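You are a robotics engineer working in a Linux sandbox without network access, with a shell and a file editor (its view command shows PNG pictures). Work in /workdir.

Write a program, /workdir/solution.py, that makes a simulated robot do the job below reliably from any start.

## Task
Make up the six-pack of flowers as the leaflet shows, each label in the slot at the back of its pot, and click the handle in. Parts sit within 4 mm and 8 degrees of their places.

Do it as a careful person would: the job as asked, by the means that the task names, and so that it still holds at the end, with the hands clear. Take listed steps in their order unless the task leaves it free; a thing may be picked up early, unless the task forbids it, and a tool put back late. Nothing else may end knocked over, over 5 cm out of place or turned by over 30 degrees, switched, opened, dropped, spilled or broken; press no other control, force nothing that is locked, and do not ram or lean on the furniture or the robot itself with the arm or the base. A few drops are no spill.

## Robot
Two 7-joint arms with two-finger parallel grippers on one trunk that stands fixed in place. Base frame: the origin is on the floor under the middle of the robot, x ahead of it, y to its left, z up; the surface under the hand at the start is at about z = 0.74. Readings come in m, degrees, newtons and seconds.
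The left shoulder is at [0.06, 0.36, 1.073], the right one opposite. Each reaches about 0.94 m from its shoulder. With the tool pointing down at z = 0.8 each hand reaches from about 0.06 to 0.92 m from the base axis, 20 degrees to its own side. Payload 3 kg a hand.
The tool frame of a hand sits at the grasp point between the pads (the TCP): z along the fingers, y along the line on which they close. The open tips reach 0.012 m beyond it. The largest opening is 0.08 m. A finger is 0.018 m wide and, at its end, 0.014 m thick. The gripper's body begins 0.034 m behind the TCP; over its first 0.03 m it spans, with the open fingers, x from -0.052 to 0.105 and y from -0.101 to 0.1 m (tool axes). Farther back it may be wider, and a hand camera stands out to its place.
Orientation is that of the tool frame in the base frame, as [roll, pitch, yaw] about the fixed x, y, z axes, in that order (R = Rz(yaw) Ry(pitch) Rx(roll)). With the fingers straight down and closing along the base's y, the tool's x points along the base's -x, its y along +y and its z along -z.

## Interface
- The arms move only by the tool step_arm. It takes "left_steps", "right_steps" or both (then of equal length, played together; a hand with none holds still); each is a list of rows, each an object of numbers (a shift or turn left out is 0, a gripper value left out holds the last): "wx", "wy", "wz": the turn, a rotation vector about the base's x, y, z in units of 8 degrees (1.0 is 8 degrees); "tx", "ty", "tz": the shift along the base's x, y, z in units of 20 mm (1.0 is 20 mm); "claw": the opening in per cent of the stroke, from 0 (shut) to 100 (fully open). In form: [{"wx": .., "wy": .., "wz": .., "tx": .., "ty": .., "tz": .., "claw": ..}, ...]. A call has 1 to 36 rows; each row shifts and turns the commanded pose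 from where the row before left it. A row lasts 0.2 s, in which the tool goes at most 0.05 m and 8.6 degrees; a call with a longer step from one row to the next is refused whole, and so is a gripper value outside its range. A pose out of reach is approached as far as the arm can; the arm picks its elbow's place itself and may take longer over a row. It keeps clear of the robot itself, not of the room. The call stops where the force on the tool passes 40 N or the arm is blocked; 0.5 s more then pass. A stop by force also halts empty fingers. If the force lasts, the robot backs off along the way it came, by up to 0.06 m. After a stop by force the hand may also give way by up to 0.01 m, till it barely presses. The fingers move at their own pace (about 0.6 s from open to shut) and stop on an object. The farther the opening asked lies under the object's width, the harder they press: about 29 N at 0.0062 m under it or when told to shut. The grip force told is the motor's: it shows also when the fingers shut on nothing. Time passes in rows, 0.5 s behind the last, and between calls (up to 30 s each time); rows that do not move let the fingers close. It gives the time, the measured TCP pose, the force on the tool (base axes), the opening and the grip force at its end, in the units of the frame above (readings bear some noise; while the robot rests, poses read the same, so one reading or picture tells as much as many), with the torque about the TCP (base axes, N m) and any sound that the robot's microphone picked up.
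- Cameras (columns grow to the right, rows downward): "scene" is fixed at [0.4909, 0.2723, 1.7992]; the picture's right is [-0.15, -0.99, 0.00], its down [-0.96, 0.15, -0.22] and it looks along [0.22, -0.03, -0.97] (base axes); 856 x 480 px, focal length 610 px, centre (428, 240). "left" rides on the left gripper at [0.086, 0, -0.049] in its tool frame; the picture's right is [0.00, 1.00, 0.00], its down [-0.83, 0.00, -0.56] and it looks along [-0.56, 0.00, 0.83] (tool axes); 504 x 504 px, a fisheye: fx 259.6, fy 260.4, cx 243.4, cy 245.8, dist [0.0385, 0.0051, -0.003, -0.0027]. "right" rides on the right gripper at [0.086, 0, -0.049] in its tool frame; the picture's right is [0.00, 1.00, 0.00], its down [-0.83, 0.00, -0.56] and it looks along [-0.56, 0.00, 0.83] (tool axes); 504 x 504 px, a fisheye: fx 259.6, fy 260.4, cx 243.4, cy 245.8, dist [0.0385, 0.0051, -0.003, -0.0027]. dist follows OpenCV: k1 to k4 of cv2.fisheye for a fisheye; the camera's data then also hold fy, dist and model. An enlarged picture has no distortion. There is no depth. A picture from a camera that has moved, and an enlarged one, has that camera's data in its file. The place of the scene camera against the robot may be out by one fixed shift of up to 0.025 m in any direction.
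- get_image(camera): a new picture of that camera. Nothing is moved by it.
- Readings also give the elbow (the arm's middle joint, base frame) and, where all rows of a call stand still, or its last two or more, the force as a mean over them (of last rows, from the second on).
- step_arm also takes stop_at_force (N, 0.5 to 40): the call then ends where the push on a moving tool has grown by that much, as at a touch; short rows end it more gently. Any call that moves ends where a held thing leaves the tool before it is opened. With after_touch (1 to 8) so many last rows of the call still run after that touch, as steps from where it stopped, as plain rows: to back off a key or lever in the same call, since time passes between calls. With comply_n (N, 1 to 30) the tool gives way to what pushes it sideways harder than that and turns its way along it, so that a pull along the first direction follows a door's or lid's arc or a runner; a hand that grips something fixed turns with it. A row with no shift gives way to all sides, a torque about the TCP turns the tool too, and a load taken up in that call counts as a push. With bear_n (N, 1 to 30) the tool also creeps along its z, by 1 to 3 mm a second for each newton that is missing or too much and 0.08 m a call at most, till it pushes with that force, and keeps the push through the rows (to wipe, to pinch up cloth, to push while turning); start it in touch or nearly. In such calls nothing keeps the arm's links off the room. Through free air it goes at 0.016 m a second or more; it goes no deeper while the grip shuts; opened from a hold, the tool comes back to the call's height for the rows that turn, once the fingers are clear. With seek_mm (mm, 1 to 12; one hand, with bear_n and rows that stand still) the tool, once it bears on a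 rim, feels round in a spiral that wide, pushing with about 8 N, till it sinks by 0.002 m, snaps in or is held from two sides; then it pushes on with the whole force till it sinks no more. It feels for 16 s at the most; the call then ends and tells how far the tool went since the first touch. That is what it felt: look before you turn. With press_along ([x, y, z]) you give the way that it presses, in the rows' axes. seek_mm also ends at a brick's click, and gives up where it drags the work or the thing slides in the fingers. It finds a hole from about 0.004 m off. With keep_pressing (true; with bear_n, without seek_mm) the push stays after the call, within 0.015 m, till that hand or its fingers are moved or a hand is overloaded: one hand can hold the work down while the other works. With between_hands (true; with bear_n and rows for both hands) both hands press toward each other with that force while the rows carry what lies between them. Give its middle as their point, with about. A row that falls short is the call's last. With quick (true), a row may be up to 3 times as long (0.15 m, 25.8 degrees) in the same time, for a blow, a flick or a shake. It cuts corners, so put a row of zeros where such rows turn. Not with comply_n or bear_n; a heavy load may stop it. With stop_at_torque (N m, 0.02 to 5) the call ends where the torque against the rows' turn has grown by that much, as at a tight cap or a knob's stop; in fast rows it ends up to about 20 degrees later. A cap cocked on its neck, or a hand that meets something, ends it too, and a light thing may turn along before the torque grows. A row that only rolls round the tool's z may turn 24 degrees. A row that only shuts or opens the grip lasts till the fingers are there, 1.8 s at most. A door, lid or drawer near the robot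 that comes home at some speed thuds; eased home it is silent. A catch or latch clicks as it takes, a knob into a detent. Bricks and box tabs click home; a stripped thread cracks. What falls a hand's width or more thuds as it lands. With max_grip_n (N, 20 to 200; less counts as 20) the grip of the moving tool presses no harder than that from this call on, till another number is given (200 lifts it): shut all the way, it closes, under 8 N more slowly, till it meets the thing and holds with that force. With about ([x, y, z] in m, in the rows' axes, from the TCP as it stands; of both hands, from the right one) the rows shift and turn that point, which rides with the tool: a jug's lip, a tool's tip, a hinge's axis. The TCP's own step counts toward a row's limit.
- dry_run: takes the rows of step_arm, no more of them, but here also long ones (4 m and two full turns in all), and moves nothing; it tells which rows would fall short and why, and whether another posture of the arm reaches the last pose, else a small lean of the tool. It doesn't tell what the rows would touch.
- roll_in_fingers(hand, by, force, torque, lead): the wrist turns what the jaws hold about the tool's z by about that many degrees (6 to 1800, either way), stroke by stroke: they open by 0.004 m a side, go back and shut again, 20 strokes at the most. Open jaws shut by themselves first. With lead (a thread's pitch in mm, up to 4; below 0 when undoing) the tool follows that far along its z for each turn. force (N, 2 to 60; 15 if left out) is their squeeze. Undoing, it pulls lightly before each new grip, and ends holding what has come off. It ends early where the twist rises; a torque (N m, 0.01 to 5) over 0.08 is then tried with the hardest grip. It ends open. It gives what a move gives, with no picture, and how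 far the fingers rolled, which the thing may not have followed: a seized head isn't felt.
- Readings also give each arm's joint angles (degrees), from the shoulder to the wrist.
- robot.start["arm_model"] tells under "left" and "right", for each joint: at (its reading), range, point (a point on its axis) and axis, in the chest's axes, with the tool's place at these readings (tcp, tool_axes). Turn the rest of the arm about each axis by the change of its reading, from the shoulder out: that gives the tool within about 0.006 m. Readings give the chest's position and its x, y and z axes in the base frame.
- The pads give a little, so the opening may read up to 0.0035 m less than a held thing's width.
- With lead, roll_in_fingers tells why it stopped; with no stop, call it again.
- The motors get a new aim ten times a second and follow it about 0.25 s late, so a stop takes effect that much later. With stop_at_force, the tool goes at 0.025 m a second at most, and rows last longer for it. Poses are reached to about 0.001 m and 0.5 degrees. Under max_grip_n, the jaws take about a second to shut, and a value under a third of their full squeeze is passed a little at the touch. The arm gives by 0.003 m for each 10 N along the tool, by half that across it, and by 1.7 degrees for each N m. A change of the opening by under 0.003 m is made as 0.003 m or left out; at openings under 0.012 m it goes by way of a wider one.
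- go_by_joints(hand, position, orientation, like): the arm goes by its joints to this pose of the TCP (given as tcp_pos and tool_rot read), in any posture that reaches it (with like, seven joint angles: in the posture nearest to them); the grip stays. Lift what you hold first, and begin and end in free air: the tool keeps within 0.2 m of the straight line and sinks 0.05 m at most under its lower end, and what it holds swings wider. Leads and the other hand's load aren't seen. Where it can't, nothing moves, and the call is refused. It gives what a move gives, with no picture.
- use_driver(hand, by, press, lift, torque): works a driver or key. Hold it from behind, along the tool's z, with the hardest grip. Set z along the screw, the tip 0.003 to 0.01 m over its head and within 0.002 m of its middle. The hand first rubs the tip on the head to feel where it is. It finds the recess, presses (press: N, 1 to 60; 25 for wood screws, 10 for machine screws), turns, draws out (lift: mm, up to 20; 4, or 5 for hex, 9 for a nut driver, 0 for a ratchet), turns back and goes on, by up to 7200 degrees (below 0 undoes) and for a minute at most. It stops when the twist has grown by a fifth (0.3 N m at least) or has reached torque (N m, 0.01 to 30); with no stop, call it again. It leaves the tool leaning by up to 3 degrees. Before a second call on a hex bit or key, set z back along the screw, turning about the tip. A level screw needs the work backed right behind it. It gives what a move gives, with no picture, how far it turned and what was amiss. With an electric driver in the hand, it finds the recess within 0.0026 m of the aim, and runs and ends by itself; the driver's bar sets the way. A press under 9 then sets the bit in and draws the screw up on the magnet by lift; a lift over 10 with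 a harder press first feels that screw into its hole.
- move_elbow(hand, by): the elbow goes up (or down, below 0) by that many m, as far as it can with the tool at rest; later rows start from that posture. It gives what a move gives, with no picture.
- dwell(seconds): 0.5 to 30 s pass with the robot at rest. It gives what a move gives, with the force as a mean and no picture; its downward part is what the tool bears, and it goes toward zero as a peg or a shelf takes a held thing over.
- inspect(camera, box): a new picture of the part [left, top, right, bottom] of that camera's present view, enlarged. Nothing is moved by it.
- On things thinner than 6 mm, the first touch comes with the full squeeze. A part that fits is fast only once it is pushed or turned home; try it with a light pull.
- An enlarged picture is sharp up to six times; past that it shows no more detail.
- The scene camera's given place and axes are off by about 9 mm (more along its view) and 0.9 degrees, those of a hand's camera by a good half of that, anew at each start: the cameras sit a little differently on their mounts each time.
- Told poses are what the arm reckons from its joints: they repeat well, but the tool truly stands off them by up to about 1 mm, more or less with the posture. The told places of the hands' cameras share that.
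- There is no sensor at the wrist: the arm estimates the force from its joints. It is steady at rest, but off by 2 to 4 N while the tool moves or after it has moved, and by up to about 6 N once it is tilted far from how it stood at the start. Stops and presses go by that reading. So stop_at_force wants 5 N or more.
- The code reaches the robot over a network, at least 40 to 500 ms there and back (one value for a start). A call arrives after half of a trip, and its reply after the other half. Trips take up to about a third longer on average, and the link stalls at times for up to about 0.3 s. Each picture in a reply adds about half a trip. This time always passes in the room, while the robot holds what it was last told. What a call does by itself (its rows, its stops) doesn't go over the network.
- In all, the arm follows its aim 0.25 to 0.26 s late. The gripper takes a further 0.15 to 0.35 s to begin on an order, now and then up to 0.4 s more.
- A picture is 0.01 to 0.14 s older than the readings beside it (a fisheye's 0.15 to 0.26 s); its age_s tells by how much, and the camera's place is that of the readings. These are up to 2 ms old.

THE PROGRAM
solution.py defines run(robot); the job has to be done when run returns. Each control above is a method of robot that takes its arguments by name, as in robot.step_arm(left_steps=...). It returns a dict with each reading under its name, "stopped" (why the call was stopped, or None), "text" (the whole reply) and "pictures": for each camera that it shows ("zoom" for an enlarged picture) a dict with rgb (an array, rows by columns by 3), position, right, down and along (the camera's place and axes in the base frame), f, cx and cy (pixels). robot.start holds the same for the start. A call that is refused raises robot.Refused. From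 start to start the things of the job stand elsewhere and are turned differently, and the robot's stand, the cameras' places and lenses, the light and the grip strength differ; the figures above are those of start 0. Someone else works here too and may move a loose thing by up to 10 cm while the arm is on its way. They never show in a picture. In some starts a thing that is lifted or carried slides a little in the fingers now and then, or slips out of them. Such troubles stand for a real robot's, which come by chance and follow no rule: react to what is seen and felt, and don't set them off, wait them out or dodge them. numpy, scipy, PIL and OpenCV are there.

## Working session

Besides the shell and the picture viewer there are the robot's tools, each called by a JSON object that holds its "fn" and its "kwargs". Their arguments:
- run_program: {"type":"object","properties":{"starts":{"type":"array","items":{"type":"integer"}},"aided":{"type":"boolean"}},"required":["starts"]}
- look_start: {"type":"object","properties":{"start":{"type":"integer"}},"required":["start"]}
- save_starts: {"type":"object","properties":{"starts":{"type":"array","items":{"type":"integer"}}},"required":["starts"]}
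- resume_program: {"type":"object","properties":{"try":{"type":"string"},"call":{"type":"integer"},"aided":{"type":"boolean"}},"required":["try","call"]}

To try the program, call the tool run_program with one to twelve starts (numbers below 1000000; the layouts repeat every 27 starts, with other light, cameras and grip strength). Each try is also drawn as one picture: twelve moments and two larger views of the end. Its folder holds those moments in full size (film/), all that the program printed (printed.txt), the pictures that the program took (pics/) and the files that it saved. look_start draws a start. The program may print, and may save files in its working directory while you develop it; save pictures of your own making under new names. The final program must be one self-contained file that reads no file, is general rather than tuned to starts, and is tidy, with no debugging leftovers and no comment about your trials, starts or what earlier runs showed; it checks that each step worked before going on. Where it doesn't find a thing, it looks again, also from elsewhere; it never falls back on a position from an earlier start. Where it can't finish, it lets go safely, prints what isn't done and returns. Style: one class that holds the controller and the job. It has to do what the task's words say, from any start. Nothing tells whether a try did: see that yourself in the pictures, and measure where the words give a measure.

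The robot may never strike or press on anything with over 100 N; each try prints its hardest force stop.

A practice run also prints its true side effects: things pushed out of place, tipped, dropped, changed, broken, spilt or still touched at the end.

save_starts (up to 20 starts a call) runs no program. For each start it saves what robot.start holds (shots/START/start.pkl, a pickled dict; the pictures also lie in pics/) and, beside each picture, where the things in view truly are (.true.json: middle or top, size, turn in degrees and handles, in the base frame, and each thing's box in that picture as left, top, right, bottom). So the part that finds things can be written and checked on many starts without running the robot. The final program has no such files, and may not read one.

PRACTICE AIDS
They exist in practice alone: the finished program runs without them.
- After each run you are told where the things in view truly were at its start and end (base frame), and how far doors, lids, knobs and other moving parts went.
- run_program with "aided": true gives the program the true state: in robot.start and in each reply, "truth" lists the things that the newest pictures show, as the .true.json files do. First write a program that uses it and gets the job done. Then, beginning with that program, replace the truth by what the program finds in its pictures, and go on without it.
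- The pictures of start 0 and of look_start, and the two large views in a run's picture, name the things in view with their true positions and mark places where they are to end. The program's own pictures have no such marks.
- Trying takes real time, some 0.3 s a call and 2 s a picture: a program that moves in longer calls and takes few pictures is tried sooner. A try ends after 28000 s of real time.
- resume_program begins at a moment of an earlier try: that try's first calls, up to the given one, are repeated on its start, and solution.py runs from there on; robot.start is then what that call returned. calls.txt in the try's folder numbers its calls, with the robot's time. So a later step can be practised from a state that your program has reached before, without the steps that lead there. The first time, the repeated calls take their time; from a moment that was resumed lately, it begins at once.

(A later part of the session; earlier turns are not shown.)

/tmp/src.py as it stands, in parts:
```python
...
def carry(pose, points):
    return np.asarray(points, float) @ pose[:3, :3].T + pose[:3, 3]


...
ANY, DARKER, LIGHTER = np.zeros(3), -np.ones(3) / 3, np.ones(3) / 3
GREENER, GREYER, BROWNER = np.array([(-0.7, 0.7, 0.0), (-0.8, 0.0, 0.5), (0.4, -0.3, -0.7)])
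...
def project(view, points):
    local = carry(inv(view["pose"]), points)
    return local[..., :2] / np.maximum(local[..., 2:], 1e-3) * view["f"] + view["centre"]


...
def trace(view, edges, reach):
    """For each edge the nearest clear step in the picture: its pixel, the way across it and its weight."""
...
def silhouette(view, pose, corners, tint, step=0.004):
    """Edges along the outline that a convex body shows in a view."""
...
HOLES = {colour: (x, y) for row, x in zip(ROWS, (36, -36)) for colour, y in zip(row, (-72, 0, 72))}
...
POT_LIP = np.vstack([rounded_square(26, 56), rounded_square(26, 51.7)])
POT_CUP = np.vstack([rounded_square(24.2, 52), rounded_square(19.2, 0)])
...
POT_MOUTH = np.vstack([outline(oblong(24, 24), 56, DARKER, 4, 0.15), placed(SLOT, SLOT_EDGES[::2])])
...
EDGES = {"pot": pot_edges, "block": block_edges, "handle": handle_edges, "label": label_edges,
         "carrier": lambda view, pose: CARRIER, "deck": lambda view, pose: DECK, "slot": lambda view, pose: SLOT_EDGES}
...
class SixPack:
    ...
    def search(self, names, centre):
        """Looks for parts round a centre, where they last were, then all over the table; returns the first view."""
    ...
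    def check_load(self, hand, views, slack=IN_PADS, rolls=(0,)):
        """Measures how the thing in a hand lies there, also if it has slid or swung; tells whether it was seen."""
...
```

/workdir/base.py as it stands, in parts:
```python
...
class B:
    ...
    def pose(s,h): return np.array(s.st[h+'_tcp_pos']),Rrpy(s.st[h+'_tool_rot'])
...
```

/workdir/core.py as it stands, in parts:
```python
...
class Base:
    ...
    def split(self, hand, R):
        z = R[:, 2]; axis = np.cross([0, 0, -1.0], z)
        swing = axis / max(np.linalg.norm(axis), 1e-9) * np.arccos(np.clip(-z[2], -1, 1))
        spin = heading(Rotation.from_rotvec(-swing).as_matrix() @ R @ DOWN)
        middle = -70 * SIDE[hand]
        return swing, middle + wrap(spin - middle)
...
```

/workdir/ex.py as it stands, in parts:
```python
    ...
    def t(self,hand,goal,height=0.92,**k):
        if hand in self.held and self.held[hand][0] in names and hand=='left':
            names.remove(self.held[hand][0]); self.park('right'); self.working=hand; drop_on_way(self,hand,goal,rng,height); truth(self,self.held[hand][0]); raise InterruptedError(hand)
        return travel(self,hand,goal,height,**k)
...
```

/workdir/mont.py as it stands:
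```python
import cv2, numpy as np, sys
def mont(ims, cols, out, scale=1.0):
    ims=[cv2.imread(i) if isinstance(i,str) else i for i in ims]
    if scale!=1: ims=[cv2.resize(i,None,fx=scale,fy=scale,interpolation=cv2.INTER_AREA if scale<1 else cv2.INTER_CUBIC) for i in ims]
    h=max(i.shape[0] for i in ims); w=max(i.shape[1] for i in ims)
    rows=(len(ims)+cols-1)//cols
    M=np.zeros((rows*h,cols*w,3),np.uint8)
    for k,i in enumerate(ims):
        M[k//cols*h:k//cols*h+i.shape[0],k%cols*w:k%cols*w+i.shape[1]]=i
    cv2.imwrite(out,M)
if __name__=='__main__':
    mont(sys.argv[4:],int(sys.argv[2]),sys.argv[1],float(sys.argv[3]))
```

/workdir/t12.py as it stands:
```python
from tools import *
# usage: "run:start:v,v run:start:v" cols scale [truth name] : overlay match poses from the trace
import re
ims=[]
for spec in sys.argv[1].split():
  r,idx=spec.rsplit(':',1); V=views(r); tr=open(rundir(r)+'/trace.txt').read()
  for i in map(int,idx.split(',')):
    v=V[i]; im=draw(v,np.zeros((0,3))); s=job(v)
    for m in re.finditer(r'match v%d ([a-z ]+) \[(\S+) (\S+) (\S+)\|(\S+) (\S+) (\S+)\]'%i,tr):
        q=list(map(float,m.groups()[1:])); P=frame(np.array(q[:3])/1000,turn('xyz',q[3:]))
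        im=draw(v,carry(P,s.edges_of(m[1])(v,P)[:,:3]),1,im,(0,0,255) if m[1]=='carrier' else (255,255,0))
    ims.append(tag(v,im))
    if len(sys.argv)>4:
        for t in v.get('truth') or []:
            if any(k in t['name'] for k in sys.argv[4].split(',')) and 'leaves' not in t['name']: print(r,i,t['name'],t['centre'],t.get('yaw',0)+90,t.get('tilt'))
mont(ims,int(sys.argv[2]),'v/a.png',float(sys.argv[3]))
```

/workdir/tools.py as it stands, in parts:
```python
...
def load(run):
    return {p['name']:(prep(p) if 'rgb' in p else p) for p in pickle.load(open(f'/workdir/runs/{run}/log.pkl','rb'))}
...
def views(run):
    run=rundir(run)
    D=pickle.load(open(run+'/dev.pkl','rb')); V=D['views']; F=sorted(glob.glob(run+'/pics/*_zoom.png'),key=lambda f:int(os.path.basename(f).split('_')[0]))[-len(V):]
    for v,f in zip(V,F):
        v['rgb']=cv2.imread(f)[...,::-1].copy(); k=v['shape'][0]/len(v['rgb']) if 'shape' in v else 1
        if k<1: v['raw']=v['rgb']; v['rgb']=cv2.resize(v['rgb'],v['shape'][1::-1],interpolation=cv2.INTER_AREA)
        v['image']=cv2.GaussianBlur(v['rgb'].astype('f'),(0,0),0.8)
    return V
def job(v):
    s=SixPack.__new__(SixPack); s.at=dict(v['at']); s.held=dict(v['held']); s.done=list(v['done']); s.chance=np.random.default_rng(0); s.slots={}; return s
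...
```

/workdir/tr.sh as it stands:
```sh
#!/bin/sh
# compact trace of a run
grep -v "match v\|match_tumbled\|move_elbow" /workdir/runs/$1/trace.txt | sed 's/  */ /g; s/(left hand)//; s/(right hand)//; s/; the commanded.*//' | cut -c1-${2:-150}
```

{"fn": "run_program", "kwargs": {"starts": [90,91,92,93,94,95], "aided": true}}

```text
start 90: the program ran to its end; ended at 784 s after 325 calls; force stops 0; side effects: none; picture: runs/045_start90/film.png
truly, at the start (base frame, m): plant carrier middle [0.779, 0.223, 0.758], turned -96.0 degrees; pot deck middle [0.667, 0.496, 0.758], turned -100.0 degrees; red flower middle [0.847, -0.079, 0.768], turned -87.0 degrees; red label middle [0.605, -0.082, 0.78], turned -108.0 degrees; yellow flower middle [0.745, -0.173, 0.768], turned -106.0 degrees; yellow label middle [0.636, -0.151, 0.78], turned -108.0 degrees; purple flower middle [0.631, 0.113, 0.768], turned -58.0 degrees; purple label middle [0.671, -0.046, 0.78], turned -108.0 degrees; white flower middle [0.885, -0.162, 0.768], turned -78.0 degrees; white label middle [0.591, -0.135, 0.78], turned -108.0 degrees; orange flower middle [0.757, -0.08, 0.768], turned -83.0 degrees; orange label middle [0.625, -0.031, 0.78], turned -108.0 degrees; pink flower middle [0.824, -0.001, 0.768], turned -86.0 degrees; pink label middle [0.653, -0.098, 0.78], turned -108.0 degrees; carrier handle middle [0.83, 0.54, 0.819], turned -82.0 degrees; label block middle [0.629, -0.09, 0.752], turned -108.0 degrees
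truly, at the end (base frame, m): plant carrier middle [0.779, 0.223, 0.758], turned -96.0 degrees; pot deck middle [0.779, 0.223, 0.771], turned -97.0 degrees; red flower middle [0.823, 0.29, 0.773], turned -97.0 degrees; red label middle [0.838, 0.289, 0.809], turned -97.0 degrees; yellow flower middle [0.815, 0.219, 0.773], turned -96.0 degrees; yellow label middle [0.83, 0.216, 0.809], turned -97.0 degrees; purple flower middle [0.807, 0.148, 0.773], turned -97.0 degrees; purple label middle [0.822, 0.145, 0.809], turned -97.0 degrees; white flower middle [0.751, 0.299, 0.773], turned -97.0 degrees; white label middle [0.767, 0.298, 0.809], turned -97.0 degrees; orange flower middle [0.743, 0.227, 0.773], turned -97.0 degrees; orange label middle [0.759, 0.225, 0.809], turned -97.0 degrees; pink flower middle [0.734, 0.156, 0.773], turned -97.0 degrees; pink label middle [0.752, 0.154, 0.809], turned -97.0 degrees; carrier handle middle [0.847, 0.498, 0.766], turned -104.0 degrees; handle block middle [0.83, 0.54, 0.751], turned -82.0 degrees
truly, parts that move: orange flower leaves turns from 0 (shut) to 75 (open) degrees: -0 at the start, -0 to -0 on the way, -0 at the end; purple flower leaves turns from 0 (shut) to 75 (open) degrees: -0 at the start, -0 to -0 on the way, -0 at the end; pink flower leaves turns from 0 (shut) to 75 (open) degrees: -0 at the start, -0.2 to 0.2 on the way, -0 at the end; yellow flower leaves turns from 0 (shut) to 75 (open) degrees: 0 at the start, 0 to 0 on the way, 0 at the end; red flower leaves turns from 0 (shut) to 75 (open) degrees: 0 at the start, 0 to 0 on the way, 0 at the end; white flower leaves turns from 0 (shut) to 75 (open) degrees: -0 at the start, -0 to -0 on the way, -0 at the end
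 it")
RuntimeError: the handle has slipped to where the fingers don't get at it

start 91: the program ran to its end; ended at 811 s after 345 calls; force stops 0; side effects: none; picture: runs/045_start91/film.png
truly, at the start (base frame, m): plant carrier middle [0.74, 0.209, 0.758], turned -101.0 degrees; pot deck middle [0.645, 0.523, 0.758], turned -86.0 degrees; red flower middle [0.835, -0.083, 0.768], turned -74.0 degrees; red label middle [0.6, -0.074, 0.78], turned -86.0 degrees; yellow flower middle [0.721, -0.19, 0.768], turned -75.0 degrees; yellow label middle [0.654, -0.125, 0.78], turned -86.0 degrees; purple flower middle [0.748, 0.021, 0.768], turned -109.0 degrees; purple label middle [0.646, -0.016, 0.78], turned -86.0 degrees; white flower middle [0.906, -0.179, 0.768], turned -74.0 degrees; white label middle [0.607, -0.129, 0.78], turned -86.0 degrees; orange flower middle [0.728, -0.083, 0.768], turned -107.0 degrees; orange label middle [0.598, -0.019, 0.78], turned -86.0 degrees; pink flower middle [0.857, -0.003, 0.768], turned -97.0 degrees; pink label middle [0.65, -0.07, 0.78], turned -86.0 degrees; carrier handle middle [0.826, 0.514, 0.819], turned -77.0 degrees; yellow flower leaves middle [0.718, -0.189, 0.822], turned to 0.0 degrees (shut 0.0, open 75.0)
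truly, at the end (base frame, m): plant carrier middle [0.74, 0.209, 0.758], turned -101.0 degrees; pot deck middle [0.74, 0.209, 0.771], turned -101.0 degrees; red flower middle [0.789, 0.273, 0.773], turned -101.0 degrees; red label middle [0.806, 0.27, 0.809], turned -101.0 degrees; yellow flower middle [0.775, 0.202, 0.773], turned -101.0 degrees; yellow label middle [0.792, 0.198, 0.809], turned -101.0 degrees; purple flower middle [0.761, 0.131, 0.773], turned -101.0 degrees; purple label middle [0.777, 0.129, 0.809], turned -101.0 degrees; white flower middle [0.718, 0.287, 0.773], turned -101.0 degrees; white label middle [0.733, 0.284, 0.809], turned -101.0 degrees; orange flower middle [0.704, 0.216, 0.773], turned -102.0 degrees; orange label middle [0.721, 0.212, 0.809], turned -102.0 degrees; pink flower middle [0.69, 0.146, 0.773], turned -100.0 degrees; pink label middle [0.707, 0.143, 0.809], turned -105.0 degrees; carrier handle middle [0.85, 0.463, 0.762], turned -109.0 degrees; handle block middle [0.825, 0.515, 0.751], turned -77.0 degrees
truly, parts that move: yellow flower leaves turns from 0 (shut) to 75 (open) degrees: 0 at the start, 0 to 0 on the way, 0 at the end; purple flower leaves turns from 0 (shut) to 75 (open) degrees: -0 at the start, -0 to -0 on the way, -0 at the end; red flower leaves turns from 0 (shut) to 75 (open) degrees: 0 at the start, 0 to 0 on the way, 0 at the end; pink flower leaves turns from 0 (shut) to 75 (open) degrees: -0 at the start, -0.1 to 0.8 on the way, -0 at the end; orange flower leaves turns from 0 (shut) to 75 (open) degrees: -0 at the start, -0 to -0 on the way, -0 at the end; white flower leaves turns from 0 (shut) to 75 (open) degrees: -0 at the start, -0.1 to 0.2 on the way, -0 at the end
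 it")
RuntimeError: the handle has slipped to where the fingers don't get at it

start 92: the program ran to its end; ended at 886 s after 344 calls; force stops 0; side effects: none; picture: runs/045_start92/film.png
truly, at the start (base frame, m): plant carrier middle [0.795, 0.219, 0.758], turned -79.0 degrees; pot deck middle [0.632, 0.532, 0.758], turned -79.0 degrees; red flower middle [0.802, -0.072, 0.768], turned -60.0 degrees; red label middle [0.588, 0.03, 0.78], turned -90.0 degrees; yellow flower middle [0.678, -0.199, 0.768], turned -109.0 degrees; yellow label middle [0.638, -0.025, 0.78], turned -90.0 degrees; purple flower middle [0.717, -0.038, 0.768], turned -103.0 degrees; purple label middle [0.638, 0.085, 0.78], turned -90.0 degrees; white flower middle [0.9, -0.196, 0.768], turned -61.0 degrees; white label middle [0.59, -0.025, 0.78], turned -90.0 degrees; orange flower middle [0.714, -0.119, 0.768], turned -88.0 degrees; orange label middle [0.59, 0.085, 0.78], turned -90.0 degrees; pink flower middle [0.84, 0.017, 0.768], turned -72.0 degrees; pink label middle [0.638, 0.03, 0.78], turned -90.0 degrees; carrier handle middle [0.845, 0.532, 0.819], turned -81.0 degrees; yellow flower leaves middle [0.675, -0.196, 0.822], turned to 0.0 degrees (shut 0.0, open 75.0)
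truly, at the end (base frame, m): plant carrier middle [0.795, 0.219, 0.758], turned -79.0 degrees; pot deck middle [0.795, 0.219, 0.771], turned -79.0 degrees; red flower middle [0.817, 0.297, 0.773], turned -79.0 degrees; red label middle [0.834, 0.3, 0.809], turned -79.0 degrees; yellow flower middle [0.831, 0.226, 0.773], turned -79.0 degrees; yellow label middle [0.846, 0.229, 0.809], turned -79.0 degrees; purple flower middle [0.843, 0.155, 0.773], turned -80.0 degrees; purple label middle [0.86, 0.158, 0.809], turned -79.0 degrees; white flower middle [0.747, 0.283, 0.773], turned -80.0 degrees; white label middle [0.764, 0.285, 0.809], turned -79.0 degrees; orange flower middle [0.76, 0.212, 0.773], turned -79.0 degrees; orange label middle [0.777, 0.215, 0.809], turned -79.0 degrees; pink flower middle [0.772, 0.142, 0.773], turned -79.0 degrees; pink label middle [0.79, 0.147, 0.809], turned -79.0 degrees; carrier handle middle [0.795, 0.219, 0.82], turned -79.0 degrees; deck rest middle [0.632, 0.532, 0.748], turned -79.0 degrees
truly, parts that move: yellow flower leaves turns from 0 (shut) to 75 (open) degrees: 0 at the start, 0 to 0 on the way, 0 at the end; purple flower leaves turns from 0 (shut) to 75 (open) degrees: -0 at the start, -0 to -0 on the way, -0 at the end; pink flower leaves turns from 0 (shut) to 75 (open) degrees: -0 at the start, -0.1 to -0 on the way, -0 at the end; orange flower leaves turns from 0 (shut) to 75 (open) degrees: -0 at the start, -0 to -0 on the way, -0 at the end; red flower leaves turns from 0 (shut) to 75 (open) degrees: 0 at the start, 0 to 0 on the way, 0 at the end; white flower leaves turns from 0 (shut) to 75 (open) degrees: -0 at the start, -0 to -0 on the way, -0 at the end

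start 93: the program ran to its end; ended at 874 s after 358 calls; force stops 0; side effects: none; picture: runs/045_start93/film.png
truly, at the start (base frame, m): plant carrier middle [0.73, 0.21, 0.758], turned -93.0 degrees; pot deck middle [0.637, 0.529, 0.758], turned -100.0 degrees; red flower middle [0.838, -0.087, 0.768], turned -107.0 degrees; red label middle [0.588, -0.037, 0.78], turned -103.0 degrees; yellow flower middle [0.732, -0.165, 0.768], turned -93.0 degrees; yellow label middle [0.625, -0.102, 0.78], turned -103.0 degrees; purple flower middle [0.763, 0.011, 0.768], turned -91.0 degrees; purple label middle [0.65, 0.005, 0.78], turned -103.0 degrees; white flower middle [0.928, -0.121, 0.768], turned -101.0 degrees; white label middle [0.579, -0.091, 0.78], turned -103.0 degrees; orange flower middle [0.759, -0.07, 0.768], turned -103.0 degrees; orange label middle [0.603, 0.016, 0.78], turned -103.0 degrees; pink flower middle [0.843, -0.002, 0.768], turned -99.0 degrees; pink label middle [0.638, -0.048, 0.78], turned -103.0 degrees; carrier handle middle [0.842, 0.506, 0.819], turned -88.0 degrees; yellow flower leaves middle [0.728, -0.163, 0.822], turned to 0.0 degrees (shut 0.0, open 75.0)
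truly, at the end (base frame, m): plant carrier middle [0.73, 0.21, 0.758], turned -93.0 degrees; pot deck middle [0.73, 0.21, 0.771], turned -93.0 degrees; red flower middle [0.769, 0.281, 0.773], turned -93.0 degrees; red label middle [0.785, 0.281, 0.809], turned -93.0 degrees; yellow flower middle [0.766, 0.209, 0.773], turned -93.0 degrees; yellow label middle [0.783, 0.207, 0.809], turned -93.0 degrees; purple flower middle [0.762, 0.137, 0.773], turned -93.0 degrees; purple label middle [0.778, 0.136, 0.809], turned -93.0 degrees; white flower middle [0.697, 0.284, 0.773], turned -93.0 degrees; white label middle [0.713, 0.283, 0.809], turned -93.0 degrees; orange flower middle [0.694, 0.212, 0.773], turned -93.0 degrees; orange label middle [0.711, 0.21, 0.809], turned -93.0 degrees; pink flower middle [0.691, 0.141, 0.773], turned -93.0 degrees; pink label middle [0.709, 0.14, 0.809], turned -96.0 degrees; carrier handle middle [0.73, 0.21, 0.82], turned -93.0 degrees; deck rest middle [0.637, 0.529, 0.748], turned -100.0 degrees
truly, parts that move: yellow flower leaves turns from 0 (shut) to 75 (open) degrees: 0 at the start, 0 to 0 on the way, 0 at the end; purple flower leaves turns from 0 (shut) to 75 (open) degrees: -0 at the start, -0 to -0 on the way, -0 at the end; orange flower leaves turns from 0 (shut) to 75 (open) degrees: -0 at the start, -0 to -0 on the way, -0 at the end; pink flower leaves turns from 0 (shut) to 75 (open) degrees: -0 at the start, -0 to -0 on the way, -0 at the end; red flower leaves turns from 0 (shut) to 75 (open) degrees: 0 at the start, 0 to 0 on the way, 0 at the end; white flower leaves turns from 0 (shut) to 75 (open) degrees: -0 at the start, -0 to -0 on the way, -0 at the end

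start 94: the program ran to its end; ended at 809 s after 335 calls; force stops 0; side effects: none; picture: runs/045_start94/film.png
truly, at the start (base frame, m): plant carrier middle [0.736, 0.205, 0.758], turned -82.0 degrees; pot deck middle [0.639, 0.502, 0.758], turned -98.0 degrees; red flower middle [0.819, -0.078, 0.768], turned -88.0 degrees; red label middle [0.607, -0.047, 0.78], turned -78.0 degrees; yellow flower middle [0.758, -0.158, 0.768], turned -89.0 degrees; yellow label middle [0.668, -0.09, 0.78], turned -78.0 degrees; purple flower middle [0.743, 0.008, 0.768], turned -81.0 degrees; purple label middle [0.645, 0.018, 0.78], turned -78.0 degrees; white flower middle [0.867, -0.153, 0.768], turned -77.0 degrees; white label middle [0.621, -0.1, 0.78], turned -78.0 degrees; orange flower middle [0.745, -0.071, 0.768], turned -84.0 degrees; orange label middle [0.598, 0.007, 0.78], turned -78.0 degrees; pink flower middle [0.841, -0.002, 0.768], turned -103.0 degrees; pink label middle [0.656, -0.036, 0.78], turned -78.0 degrees; carrier handle middle [0.797, 0.497, 0.819], turned -95.0 degrees; yellow flower leaves middle [0.755, -0.157, 0.822], turned to 0.0 degrees (shut 0.0, open 75.0)
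truly, at the end (base frame, m): plant carrier middle [0.736, 0.205, 0.758], turned -82.0 degrees; pot deck middle [0.736, 0.205, 0.771], turned -82.0 degrees; red flower middle [0.762, 0.281, 0.773], turned -82.0 degrees; red label middle [0.779, 0.283, 0.809], turned -82.0 degrees; yellow flower middle [0.771, 0.21, 0.773], turned -82.0 degrees; yellow label middle [0.788, 0.213, 0.809], turned -82.0 degrees; purple flower middle [0.782, 0.139, 0.773], turned -82.0 degrees; purple label middle [0.799, 0.141, 0.809], turned -82.0 degrees; white flower middle [0.691, 0.271, 0.773], turned -82.0 degrees; white label middle [0.707, 0.274, 0.809], turned -82.0 degrees; orange flower middle [0.701, 0.199, 0.773], turned -82.0 degrees; orange label middle [0.718, 0.203, 0.809], turned -82.0 degrees; pink flower middle [0.71, 0.129, 0.773], turned -82.0 degrees; pink label middle [0.727, 0.13, 0.809], turned -85.0 degrees; carrier handle middle [0.736, 0.205, 0.82], turned -82.0 degrees; deck rest middle [0.639, 0.502, 0.748], turned -98.0 degrees
truly, parts that move: yellow flower leaves turns from 0 (shut) to 75 (open) degrees: 0 at the start, 0 to 0 on the way, 0 at the end; purple flower leaves turns from 0 (shut) to 75 (open) degrees: -0 at the start, -0 to -0 on the way, -0 at the end; orange flower leaves turns from 0 (shut) to 75 (open) degrees: -0 at the start, -0 to -0 on the way, -0 at the end; red flower leaves turns from 0 (shut) to 75 (open) degrees: 0 at the start, 0 to 0 on the way, 0 at the end; pink flower leaves turns from 0 (shut) to 75 (open) degrees: -0 at the start, -0 to 1.6 on the way, -0 at the end; white flower leaves turns from 0 (shut) to 75 (open) degrees: -0 at the start, -0 to -0 on the way, -0 at the end

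start 95: the program ran to its end; ended at 427 s after 194 calls; force stops 0; side effects: pack pot white is still touched; pack pot white leaves1 is still touched; picture: runs/045_start95/film.png
truly, at the start (base frame, m): plant carrier middle [0.774, 0.243, 0.758], turned -89.0 degrees; pot deck middle [0.704, 0.532, 0.758], turned -102.0 degrees; red flower middle [0.896, -0.08, 0.768], turned -73.0 degrees; red label middle [0.596, -0.027, 0.78], turned -106.0 degrees; yellow flower middle [0.76, -0.19, 0.768], turned -85.0 degrees; yellow label middle [0.63, -0.094, 0.78], turned -106.0 degrees; purple flower middle [0.76, 0.038, 0.768], turned -79.0 degrees; purple label middle [0.66, 0.012, 0.78], turned -106.0 degrees; white flower middle [0.845, -0.191, 0.768], turned -67.0 degrees; white label middle [0.584, -0.081, 0.78], turned -106.0 degrees; orange flower middle [0.733, -0.076, 0.768], turned -104.0 degrees; orange label middle [0.614, 0.025, 0.78], turned -106.0 degrees; pink flower middle [0.842, -0.001, 0.768], turned -104.0 degrees; pink label middle [0.645, -0.041, 0.78], turned -106.0 degrees; carrier handle middle [0.873, 0.528, 0.819], turned -85.0 degrees; yellow flower leaves middle [0.756, -0.188, 0.822], turned to 0.0 degrees (shut 0.0, open 75.0)
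truly, at the end (base frame, m): plant carrier middle [0.774, 0.243, 0.758], turned -89.0 degrees; pot deck middle [0.774, 0.242, 0.771], turned -90.0 degrees; red flower middle [0.81, 0.314, 0.773], turned -90.0 degrees; red label middle [0.596, -0.027, 0.78], turned -106.0 degrees; yellow flower middle [0.81, 0.243, 0.773], turned -89.0 degrees; yellow label middle [0.63, -0.094, 0.78], turned -106.0 degrees; purple flower middle [0.811, 0.171, 0.773], turned -90.0 degrees; purple label middle [0.66, 0.012, 0.78], turned -106.0 degrees; white flower middle [0.743, 0.315, 0.798], turned -89.0 degrees; white label middle [0.584, -0.081, 0.78], turned -106.0 degrees; orange flower middle [0.653, 0.363, 0.768], turned -90.0 degrees; orange label middle [0.614, 0.025, 0.78], turned -106.0 degrees; pink flower middle [0.738, 0.17, 0.773], turned -89.0 degrees; pink label middle [0.645, -0.041, 0.78], turned -106.0 degrees; carrier handle middle [0.873, 0.528, 0.819], turned -85.0 degrees; white flower leaves middle [0.727, 0.315, 0.85], turned to 0.1 degrees (shut 0.0, open 75.0)
truly, parts that move: yellow flower leaves turns from 0 (shut) to 75 (open) degrees: 0 at the start, 0 to 0 on the way, 0 at the end; orange flower leaves turns from 0 (shut) to 75 (open) degrees: -0 at the start, -0 to -0 on the way, -0 at the end; purple flower leaves turns from 0 (shut) to 75 (open) degrees: -0 at the start, -0 to -0 on the way, -0 at the end; white flower leaves turns from 0 (shut) to 75 (open) degrees: -0 at the start, -0 to 0.1 on the way, 0.1 at the end; pink flower leaves turns from 0 (shut) to 75 (open) degrees: -0 at the start, -0 to -0 on the way, -0 at the end; red flower leaves turns from 0 (shut) to 75 (open) degrees: 0 at the start, 0 to 0 on the way, 0 at the end
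he {colour} pot does not go down")
RuntimeError: the white pot does not go down
```

```bash
cd /workdir; for s in 90 91 92 93 94; do echo == $s; ./tr.sh 045_start$s 130 | sed -n '/DROP handle/,$p' | grep -v "fit_handle\|find_stray\|TRUE\|claw" | awk '!(/HELD/ && seen[$6 $7 $8]++)' | head -16; done; echo; grep -v "move_elbow" runs/045_start95/trace.txt | sed 's/  */ /g' | cut -c1-170 | tail -48
```

```text
== 90
310 DROP handle [803.9 382.0 856.2|-0.1 0.1 0.8]
311 T carrier handle [0.847, 0.498, 0.766] -14 104
318 spot_stray handle 0.19 -> [776.5 516.2 784.1|179.5 75.9 165.5]
325 Error RuntimeError("the handle has slipped to where the fingers don't get at it")
325 end (deck purple yellow red orange pink white purple label) {left[1.6 0.1 0.8|0.3 -0.2 -0.1] right[0.7 -1.9 -7.4|0.1 -0.1 0.1]
== 91
329 DROP handle [802.1 438.7 856.1|0.3 0.4 7.2]
330 T carrier handle [0.849, 0.463, 0.764] -19 102
338 spot_stray handle 0.19 -> [781.4 486.6 776.7|-178.9 78.8 161.7]
345 Error RuntimeError("the handle has slipped to where the fingers don't get at it")
345 end (deck purple yellow red pink orange white purple label) {left[-7.6 2.0 -5.9|-0.1 -0.3 -0.2] right[2.5 5.7 -4.0|-0.4 0.3 -0
== 92
271 DROP handle [838.2 494.3 856.3|0.2 0.1 9.0]
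272 T carrier handle [0.927, 0.56, 0.762] 11 101
272 T handle block [0.845, 0.532, 0.751] 9 0
279 spot_stray handle 0.19 -> [854.2 546.8 775.8|-179.9 79.5 -168.9]
287 plan_regain handle -> (handle left [-8.0 -117.0 20.0|-0.0 -50.0 180.0] 0.008 [765.3 -46.8 749.0|45.0 90.0 0.0])
287 > lay_stray handle left [-8.0 -117.0 20.0|-0.0 -50.0 180.0]
287 > take_stray handle [854.5 546.4 776.2|-179.4 79.2 -168.3] left
291 < take_stray True
294 < lay_stray False
301 spot_stray handle 0.19 -> [767.0 -46.4 747.5|41.1 89.5 -4.7]
308 plan_regain handle -> (handle [-8.0 -117.0 65.0|-0.0 90.0 0.0] 0.008 ([0.0 0.0 143.5|155.0 0.0 90.0]))
308 > pass_stray handle [-8.0 -117.0 65.0|-0.0 90.0 0.0] 0.008
308 > take_stray handle [766.6 -46.6 749.0|-38.0 90.0 -83.6] right
313 < take_stray True
313 meeting handle -> ([698.3 -195.0 788.3|-0.0 40.0 90.0] [698.3 -195.0 788.3|-0.0 40.0 90.0])
320 < pass_stray True
== 93
295 DROP handle [826.4 471.2 856.9|0.2 0.2 1.3]
296 T carrier handle [0.923, 0.52, 0.763] 4 101
296 T handle block [0.842, 0.506, 0.751] 2 0
303 spot_stray handle 0.19 -> [849.4 516.2 777.1|-179.8 78.4 -176.2]
310 plan_regain handle -> (handle left [-8.0 -117.0 65.0|-0.0 -50.0 180.0] 0.008 [815.1 104.0 749.0|45.0 90.0 0.0])
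310 > lay_stray handle left [-8.0 -117.0 65.0|-0.0 -50.0 180.0]
310 > take_stray handle [849.3 516.1 776.9|-179.6 78.7 -176.0] left
314 < take_stray True
317 < lay_stray False
324 spot_stray handle 0.19 -> [803.9 105.7 748.4|-136.2 89.9 -178.2]
331 plan_regain handle -> (handle [-8.0 -117.0 65.0|-0.0 90.0 0.0] 0.008 ([0.0 0.0 143.5|155.0 0.0 90.0]))
331 > pass_stray handle [-8.0 -117.0 65.0|-0.0 90.0 0.0] 0.008
331 > take_stray handle [804.1 105.8 749.0|92.5 90.0 50.5] right
336 < take_stray True
336 meeting handle -> ([718.1 -204.1 788.3|-0.0 40.0 90.0] [718.1 -204.1 788.3|-0.0 40.0 90.0])
343 < pass_stray True
== 94
260 DROP handle [787.9 454.0 856.7|0.0 -0.5 -3.0]
261 T carrier handle [0.851, 0.476, 0.766] -4 104
268 spot_stray handle 0.19 -> [777.8 480.4 785.7|-179.5 75.1 176.5]
275 plan_regain handle -> (handle left [-8.0 -117.0 65.0|-0.0 -70.0 -180.0] 0.008 [789.4 97.9 749.0|45.0 90.0 0.0])
275 > lay_stray handle left [-8.0 -117.0 65.0|-0.0 -70.0 -180.0]
275 > take_stray handle [778.0 480.3 785.2|-179.7 75.3 176.4] left
279 < take_stray True
281 move left STOP [752.7 -31.0 759.0|-179.7 -19.7 -44.9] err [ 0.6 -0.7 2.7] F [-0.6 2.3 0.4] w 0.0072 2 : touch
282 < lay_stray False
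289 spot_stray handle 0.19 -> [788.3 97.6 749.1|-165.1 89.8 150.4]
296 plan_regain handle -> (handle [-8.0 -117.0 65.0|-0.0 90.0 0.0] 0.008 ([0.0 0.0 143.5|155.0 0.0 90.0]))
296 > pass_stray handle [-8.0 -117.0 65.0|-0.0 90.0 0.0] 0.008
296 > take_stray handle [788.3 97.3 749.0|151.6 90.0 107.1] right
301 < take_stray True
301 meeting handle -> ([692.4 -170.2 788.3|-0.0 40.0 90.0] [692.4 -170.2 788.3|-0.0 40.0 90.0])
308 < pass_stray True

154 TRUE red flower [0.81, 0.314, 0.773] 1 tilt 0 was [0.809, 0.315, 0.833]
154 match v50 red [809.8 313.7 745.0|-0.0 0.0 0.3] 0.79
154 < put_pot True
154 > take_pot pink left None
156 match v51 pink [739.1 42.4 740.1|-0.0 0.0 -11.4] 0.87
156 match v51 pink slot [755.2 39.2 791.1|-0.0 0.0 -11.8] 1.00
158 match v52 pink [739.1 42.5 740.1|0.0 0.0 -11.3] 0.81
160 claw left 0 -> 0.0518
160 < take_pot True
160 > put_pot pink left None
162 HELD pink true-believed(tool) [ 0.3 -0.1 -0.2] tilt 1 believed 0.2 w 0.0518
162 match v53 pink [736.4 169.5 806.0|0.1 0.7 0.2] 0.80
163 HELD pink true-believed(tool) [-0.2 -0.5 1. ] tilt 1 believed 0.7 w 0.0518
163 match v54 carrier [773.5 242.1 740.1|0.0 0.0 0.2] 0.95
165 move left STOP [723.1 169.3 799.2|179.9 -30.6 0.2] err [ 0.5 -1. 8.9] F [ 0.1 -1.8 1.1] w 0.0518 3 (left hand): touch; the commanded pose now li
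166 claw left 0.058 -> 0.0577
168 TRUE pink flower [0.738, 0.17, 0.773] 1 tilt 0 was [0.737, 0.17, 0.833]
168 match v55 pink [737.9 169.2 745.1|-0.0 -0.0 0.3] 0.78
168 < put_pot True
168 > take_pot white left None
170 match v56 white [738.5 -156.8 740.1|-0.0 0.0 -18.0] 0.80
170 match v56 white slot [754.1 -161.9 791.0|-0.0 0.0 -18.0] 1.00
172 match v57 white [738.5 -156.9 740.0|-0.0 -0.0 -18.0] 0.77
174 claw left 0 -> 0.0518
174 < take_pot True
174 > put_pot white left None
176 HELD white true-believed(tool) [-0.1 -0.6 -0. ] tilt 0 believed 0.2 w 0.0518
176 match v58 white [733.3 314.2 806.2|-0.2 4.7 -0.0] 0.73
177 HELD white true-believed(tool) [ 1.7 -0.8 2. ] tilt 0 believed 4.7 w 0.0518
177 match v59 carrier [772.6 241.9 740.1|-0.0 0.0 0.2] 0.93
179 move left STOP [718.9 314.6 823.9|-180.0 -30.0 0.4] err [ 0.8 0.6 34.5] F [-0.6 -1.6 -0.5] w 0.0518 1 (left hand): touch; the commanded pose now li
181 HELD white true-believed(tool) [ 3.1 -0.5 1.9] tilt 6 believed 0.3 w 0.0518
181 match v60 white [735.4 312.6 805.9|0.1 0.4 0.4] 0.62
182 HELD white true-believed(tool) [ 2.5 -0.4 2.4] tilt 6 believed 0.5 w 0.0518
182 match v61 carrier [772.8 241.8 740.1|-0.0 0.0 0.3] 0.94
184 move left STOP [718.3 314.7 822.6|179.9 -29.8 0.0] err [ 0.4 1. 34. ] F [-0.4 -0.4 -1.2] w 0.0518 1 (left hand): touch; the commanded pose now li
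186 HELD white true-believed(tool) [ 3.1 -0. 1.8] tilt 9 believed 0.2 w 0.0518
186 match v62 white [735.4 312.9 807.2|-0.0 0.4 0.5] 0.55
187 HELD white true-believed(tool) [ 3.2 -0.1 3.2] tilt 9 believed 0.4 w 0.0518
187 match v63 carrier [772.7 241.9 740.1|-0.0 0.0 0.2] 0.92
189 move left STOP [719.0 313.6 821.5|-179.9 -30.6 -0.2] err [ 0.5 -0.3 34.3] F [ 0.2 -2.5 0. ] w 0.0518 1 (left hand): touch; the commanded pose now li
191 HELD white true-believed(tool) [4.9 0.4 3. ] tilt 11 believed 0.3 w 0.0518
191 match v64 white [735.2 313.6 805.7|0.1 0.6 0.5] 0.52
192 HELD white true-believed(tool) [ 3.9 -1.4 4.2] tilt 11 believed 0.6 w 0.0518
192 match v65 carrier [772.8 241.7 740.1|-0.0 0.0 0.3] 0.90
194 move left STOP [718.9 315.0 820.4|179.9 -30.3 0.5] err [ 0.8 0.5 34.8] F [-1. -2. -0.2] w 0.0518 1 (left hand): touch; the commanded pose now li
194 Error RuntimeError('the white pot does not go down')
194 end (deck purple yellow red pink) {left[-1.3 -6.8 -12.5|0.5 -0.3 -0.1] right[-1.1 1.2 -3.1|-0.5 -0.5 0.2]} clock 426.4
```

```bash
cd /workdir && python3 t12.py "045:95:53,58,60,64" 4 1.0; python3 -c "
import cv2; print(cv2.imread('v/a.png').shape)"
```

```text
(249, 996, 3)
```

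View /workdir/v/a.png

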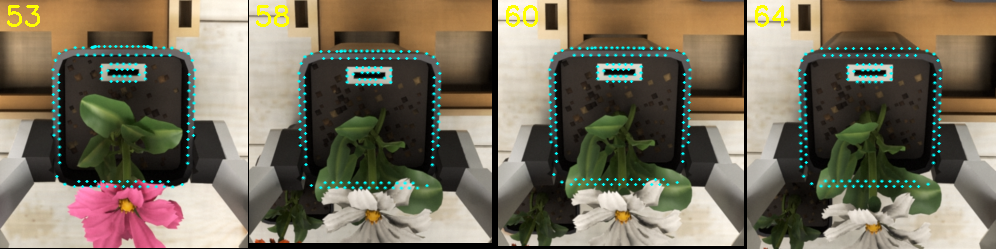

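```bash
cd /workdir && cat > t43.py <<'E'
import glob,re,numpy as np
rows=[]
for d in sorted(glob.glob('runs/0[3-9]*_start*')):
    if d[5:8] not in ('032','035','036','043','045') and int(d[5:8])<46: continue
    L=open(d+'/trace.txt').read().split('\n')
    for i,l in enumerate(L):
        m=re.search(r'> put_pot (\w+) left None',l)
        if m:
            H=[x for x in L[i:i+8] if 'HELD' in x][:2]; M=[x for x in L[i:i+8] if re.search(r'match v\d+ '+m[1],x)]; S=[x for x in L[i:i+10] if 'STOP' in x]
            if len(H)<2 or not S or any('SLIP' in x for x in L[i:i+8]): continue
            f=lambda x:(np.array(re.search(r'\[(.*?)\]',x)[1].split(),float),float(re.search(r'tilt (\S+)',x)[1].replace('None','0')),float(re.search(r'believed (\S+) w',x)[1]))
            a,b=f(H[0]),f(H[1]); e=float(re.search(r'err \[(.*?)\]',S[0])[1].split()[2])
            rows.append((d[5:],m[1],a[0],a[1],b[0],b[2],M[0].split()[2],M[-1].split()[-1],e))
print(len(rows))
for r in rows:
    if r[3]>=2 or r[5]>=2.0 or abs(r[2]).max()>1.6 or r[8]>13: print(*r)
print(np.percentile([r[5] for r in rows if r[3]<1],[50,75,90,97]))
E
python3 t43.py
```

```text
178
032_start76 purple [ 0.6 -0.7 -0.2] 1.0 [1.1 0.1 1.3] 2.3 v25 0.63 9.8
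032_start76 white [ 0.1 -1.1  0.2] 1.0 [ 0.7 -0.6  1.9] 3.2 v53 0.66 10.5
032_start78 purple [-3.5  1.2  1.1] 4.0 [-2.5  0.7 -0.3] 1.4 v19 0.74 8.4
032_start78 pink [-1.7  0.8 -0.2] 0.0 [-2.1  0.1 -0.3] 0.2 v45 0.70 8.2
032_start79 yellow [-0.3 -2.1 -0.4] 1.0 [-1.  -0.6 -0.1] 0.6 v31 0.57 12.5
035_start73 pink [-1.6  0.1  1. ] 4.0 [-1.3  0.4  0.6] 2.9 v44 0.73 9.0
036_start80 pink [-3.3  0.8  0.1] 4.0 [-0.7 -0.7 -0.3] 2.6 v43 0.76 8.9
036_start82 white [-1.   0.1  0.1] 3.0 [-1.2  1.3  0.2] 1.7 v51 0.64 9.1
036_start83 red [-1.8 -0.7  0.6] 3.0 [-1.2 -0.6 -0.1] 1.2 v51 0.76 9.3
036_start84 orange [-3.1  0.4  0.6] 4.0 [-2.1  0.4 -1.4] 0.5 v71 0.74 8.7
036_start84 white [-2.4 -0.9  0.6] 3.0 [-1.4 -0.4 -0.6] 0.5 v85 0.64 8.3
036_start88 yellow [ 0.2 -0.5 -0.1] 0.0 [ 1.3 -0.   2.2] 3.3 v28 0.57 35.1
036_start88 orange [-0.2  0.6 -0.2] 0.0 [0.3 1.  1.4] 2.3 v49 0.69 9.8
043_start82 purple [-0.7  0.1 -0.4] 0.0 [-0.1  0.8  1.6] 3.5 v22 0.68 10.7
043_start82 pink [-1.3  0.1  0.1] 2.0 [-1.   0.7  0.4] 1.9 v45 0.85 8.8
045_start90 yellow [0.1 2.3 0.1] 0.0 [-0.6 -0.3  0. ] 0.3 v32 0.68 8.0
045_start91 orange [-0.2  0.2  0.3] 0.0 [-1.  -0.2  0.6] 0.7 v54 0.69 35.8
045_start94 white [-1.1 -0.4  0.4] 2.0 [-0.8  0.   0.7] 1.0 v52 0.71 8.0
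045_start95 white [-0.1 -0.6 -0. ] 0.0 [ 1.7 -0.8  2. ] 4.7 v58 0.62 34.5
[0.3   0.5   0.7   1.756]
```

```bash
cd /workdir && grep -A16 "> put_pot orange left None" runs/045_start91/trace.txt | sed 's/  */ /g' | cut -c1-150; python3 t12.py "045:91:54,55,56" 3 1.0
```

```text
157 > put_pot orange left None
159 HELD orange true-believed(tool) [-0.2 0.2 0.3] tilt 0 believed 0.4 w 0.0517
159 match v54 orange [705.8 214.5 805.9|-0.3 -0.6 -11.3] 0.70
160 HELD orange true-believed(tool) [-1. -0.2 0.6] tilt 0 believed 0.7 w 0.0517
160 match v55 carrier [740.0 208.4 739.9|0.0 -0.0 -11.0] 0.91
162 move left STOP [686.9 218.7 832.1|180.0 -24.6 -10.7] err [-0.5 -0.5 35.8] F [-1. 3.2 1.5] w 0.0517 1 (left hand): touch; the commanded pose now li
164 HELD orange true-believed(tool) [-2.4 -1. 0.4] tilt 4 believed 0.0 w 0.0517
164 match v56 orange [703.7 216.4 804.3|0.0 2.1 -10.8] 0.69
165 HELD orange true-believed(tool) [-1.8 -0.5 -0.5] tilt 4 believed 2.1 w 0.0517
165 match v57 carrier [739.9 208.6 740.0|0.0 -0.0 -11.0] 0.95
167 move left STOP [686.5 220.0 805.2|179.9 -26.6 -11.0] err [0.2 1.1 8.5] F [-0.9 0.8 0.6] w 0.0517 2 (left hand): touch; the commanded pose now li
168 claw left 0.058 -> 0.0578
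170 TRUE orange flower [0.704, 0.216, 0.773] -12 tilt 0 was [0.703, 0.217, 0.832]
170 match v58 orange [704.7 215.4 745.1|-0.0 0.0 -11.8] 0.82
170 < put_pot True
170 > take_pot white right [835.8 -31.3 740.0|0.0 0.0 -12.5]
173 match v59 white [906.1 -179.5 740.1|0.0 0.0 15.3] 0.89
```

View /workdir/v/a.png

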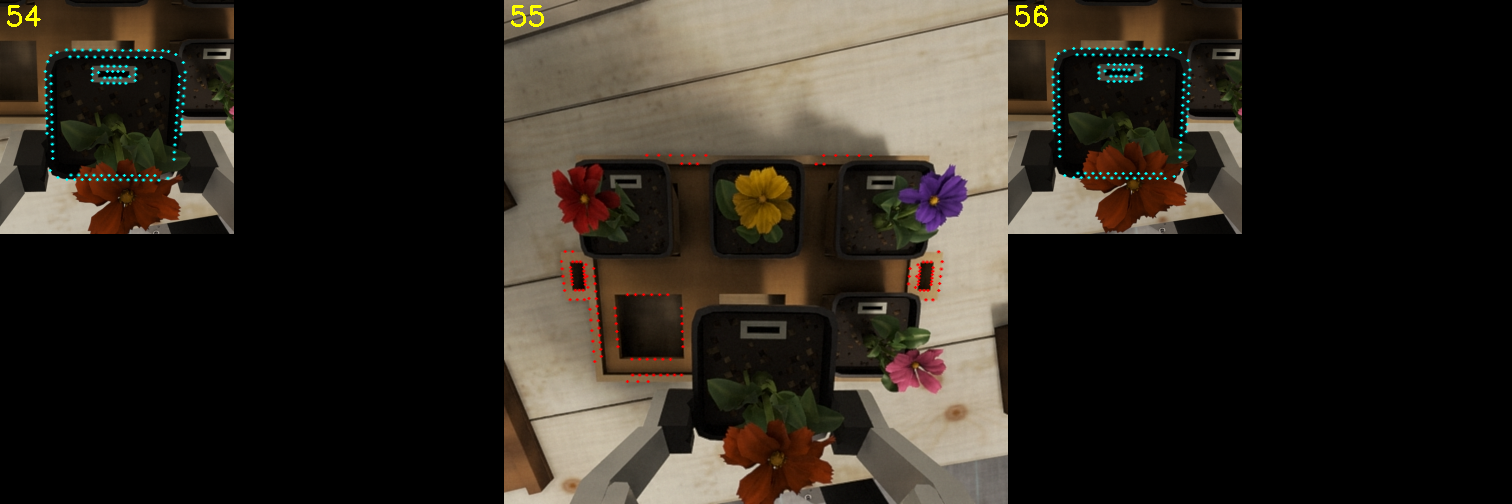

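```bash
cd /workdir && cat > t44.py <<'E'
from tools import *
import tools,re
cases=[]
for d in sorted(glob.glob('runs/04[5-9]_start*')+glob.glob('runs/0[5-9]*_start*')):
    r=d[5:8]+':'+d.split('start')[1]; V=None
    for m in re.finditer(r'HELD (\w+) true.*\n.*match v(\d+) (\w+) ',open(d+'/trace.txt').read()):
        if m[1]==m[3] and m[1] in HOLES:
            V=V or views(r); v=V[int(m[2])]; T=[t for t in v['truth'] if t['name']==m[1]+' flower'][0]; cases.append((r,v,m[1],T))
print(len(cases))
def make(margin):
  def pe(view, pose):
    eye = carry(inv(pose), view["pose"][:3, 3])
    into_mouth = view["f"] / norm(eye) > 1500 and eye[2] > 0.1 and pose[2, 2] > 0.95
    rows = [POT_MOUTH] if into_mouth else []
    for part, other, mg in ((POT_LIP, POT_CUP,0), (POT_CUP, POT_LIP,margin)):
        edges = silhouette(view, pose, part, GREYER if into_mouth else DARKER, 0.003)
        hull = cv2.convexHull(project(view, carry(pose, other)).astype(np.float32))
        pixels = project(view, carry(pose, edges[:, :3])).tolist()
        rows.append(edges[[k for k, pixel in enumerate(pixels) if cv2.pointPolygonTest(hull, pixel, True) < -mg]])
    return np.vstack(rows)
  return pe
for margin,sw in ((0,.02),(8,.02),(8,.04),(99,.02),(99,.04),(99,.08)):
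    EDGES['pot']=make(margin); out=[]
    for r,v,c,T in cases:
        s=job(v); h=v['hand']; s.tool=lambda hand:v['tool']; w={**v,'bodies':dict(v['bodies'])}
        s.check_load(h,[w],(0.002,0.0005,0.002,0.003,sw,0.005)); L=s.load(h)
        out.append((T.get('tilt') or 0,np.degrees(np.arccos(min(L[2,2],1))),norm(carry(L,(0,0,.028))[:2]-T['centre'][:2])*1000))
    o=np.array(out); z=o[:,0]<2
    print(margin,sw,'still: tilt',np.percentile(o[z,1],[50,90,100]),'pos',np.percentile(o[z,2],[50,90,100]),'slid',o[~z].round(1).tolist())
E
python3 t44.py
```

```text
61
0 0.02 still: tilt [0.412 0.757 5.098] pos [0.843 1.493 2.545] slid [[4.0, 2.1, 1.9], [2.0, 1.0, 0.3], [3.0, 1.9, 0.8], [6.0, 0.4, 3.4], [9.0, 0.3, 4.4], [11.0, 0.6, 5.6]]
8 0.02 still: tilt [0.337 0.662 0.829] pos [0.764 1.448 1.834] slid [[4.0, 2.1, 1.9], [2.0, 1.0, 0.3], [3.0, 1.9, 0.8], [6.0, 1.3, 2.7], [9.0, 1.6, 3.5], [11.0, 0.3, 5.1]]
8 0.04 still: tilt [0.359 0.812 1.152] pos [0.784 1.462 1.792] slid [[4.0, 3.1, 1.4], [2.0, 1.8, 0.0], [3.0, 2.5, 0.7], [6.0, 5.0, 0.9], [9.0, 9.3, 0.3], [11.0, 9.3, 1.1]]
99 0.02 still: tilt [0.337 0.683 0.939] pos [0.737 1.448 1.834] slid [[4.0, 2.1, 1.9], [2.0, 1.0, 0.3], [3.0, 1.9, 0.8], [6.0, 1.3, 2.7], [9.0, 1.6, 3.5], [11.0, 0.3, 5.1]]
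99 0.04 still: tilt [0.359 0.835 1.152] pos [0.768 1.462 1.792] slid [[4.0, 3.1, 1.4], [2.0, 1.8, 0.0], [3.0, 2.5, 0.7], [6.0, 5.0, 0.9], [9.0, 8.6, 0.2], [11.0, 10.3, 0.6]]
99 0.08 still: tilt [0.357 0.86  2.324] pos [0.777 1.462 1.779] slid [[4.0, 3.2, 1.4], [2.0, 2.1, 0.2], [3.0, 2.6, 0.7], [6.0, 5.4, 0.7], [9.0, 9.2, 0.3], [11.0, 10.8, 0.5]]
```

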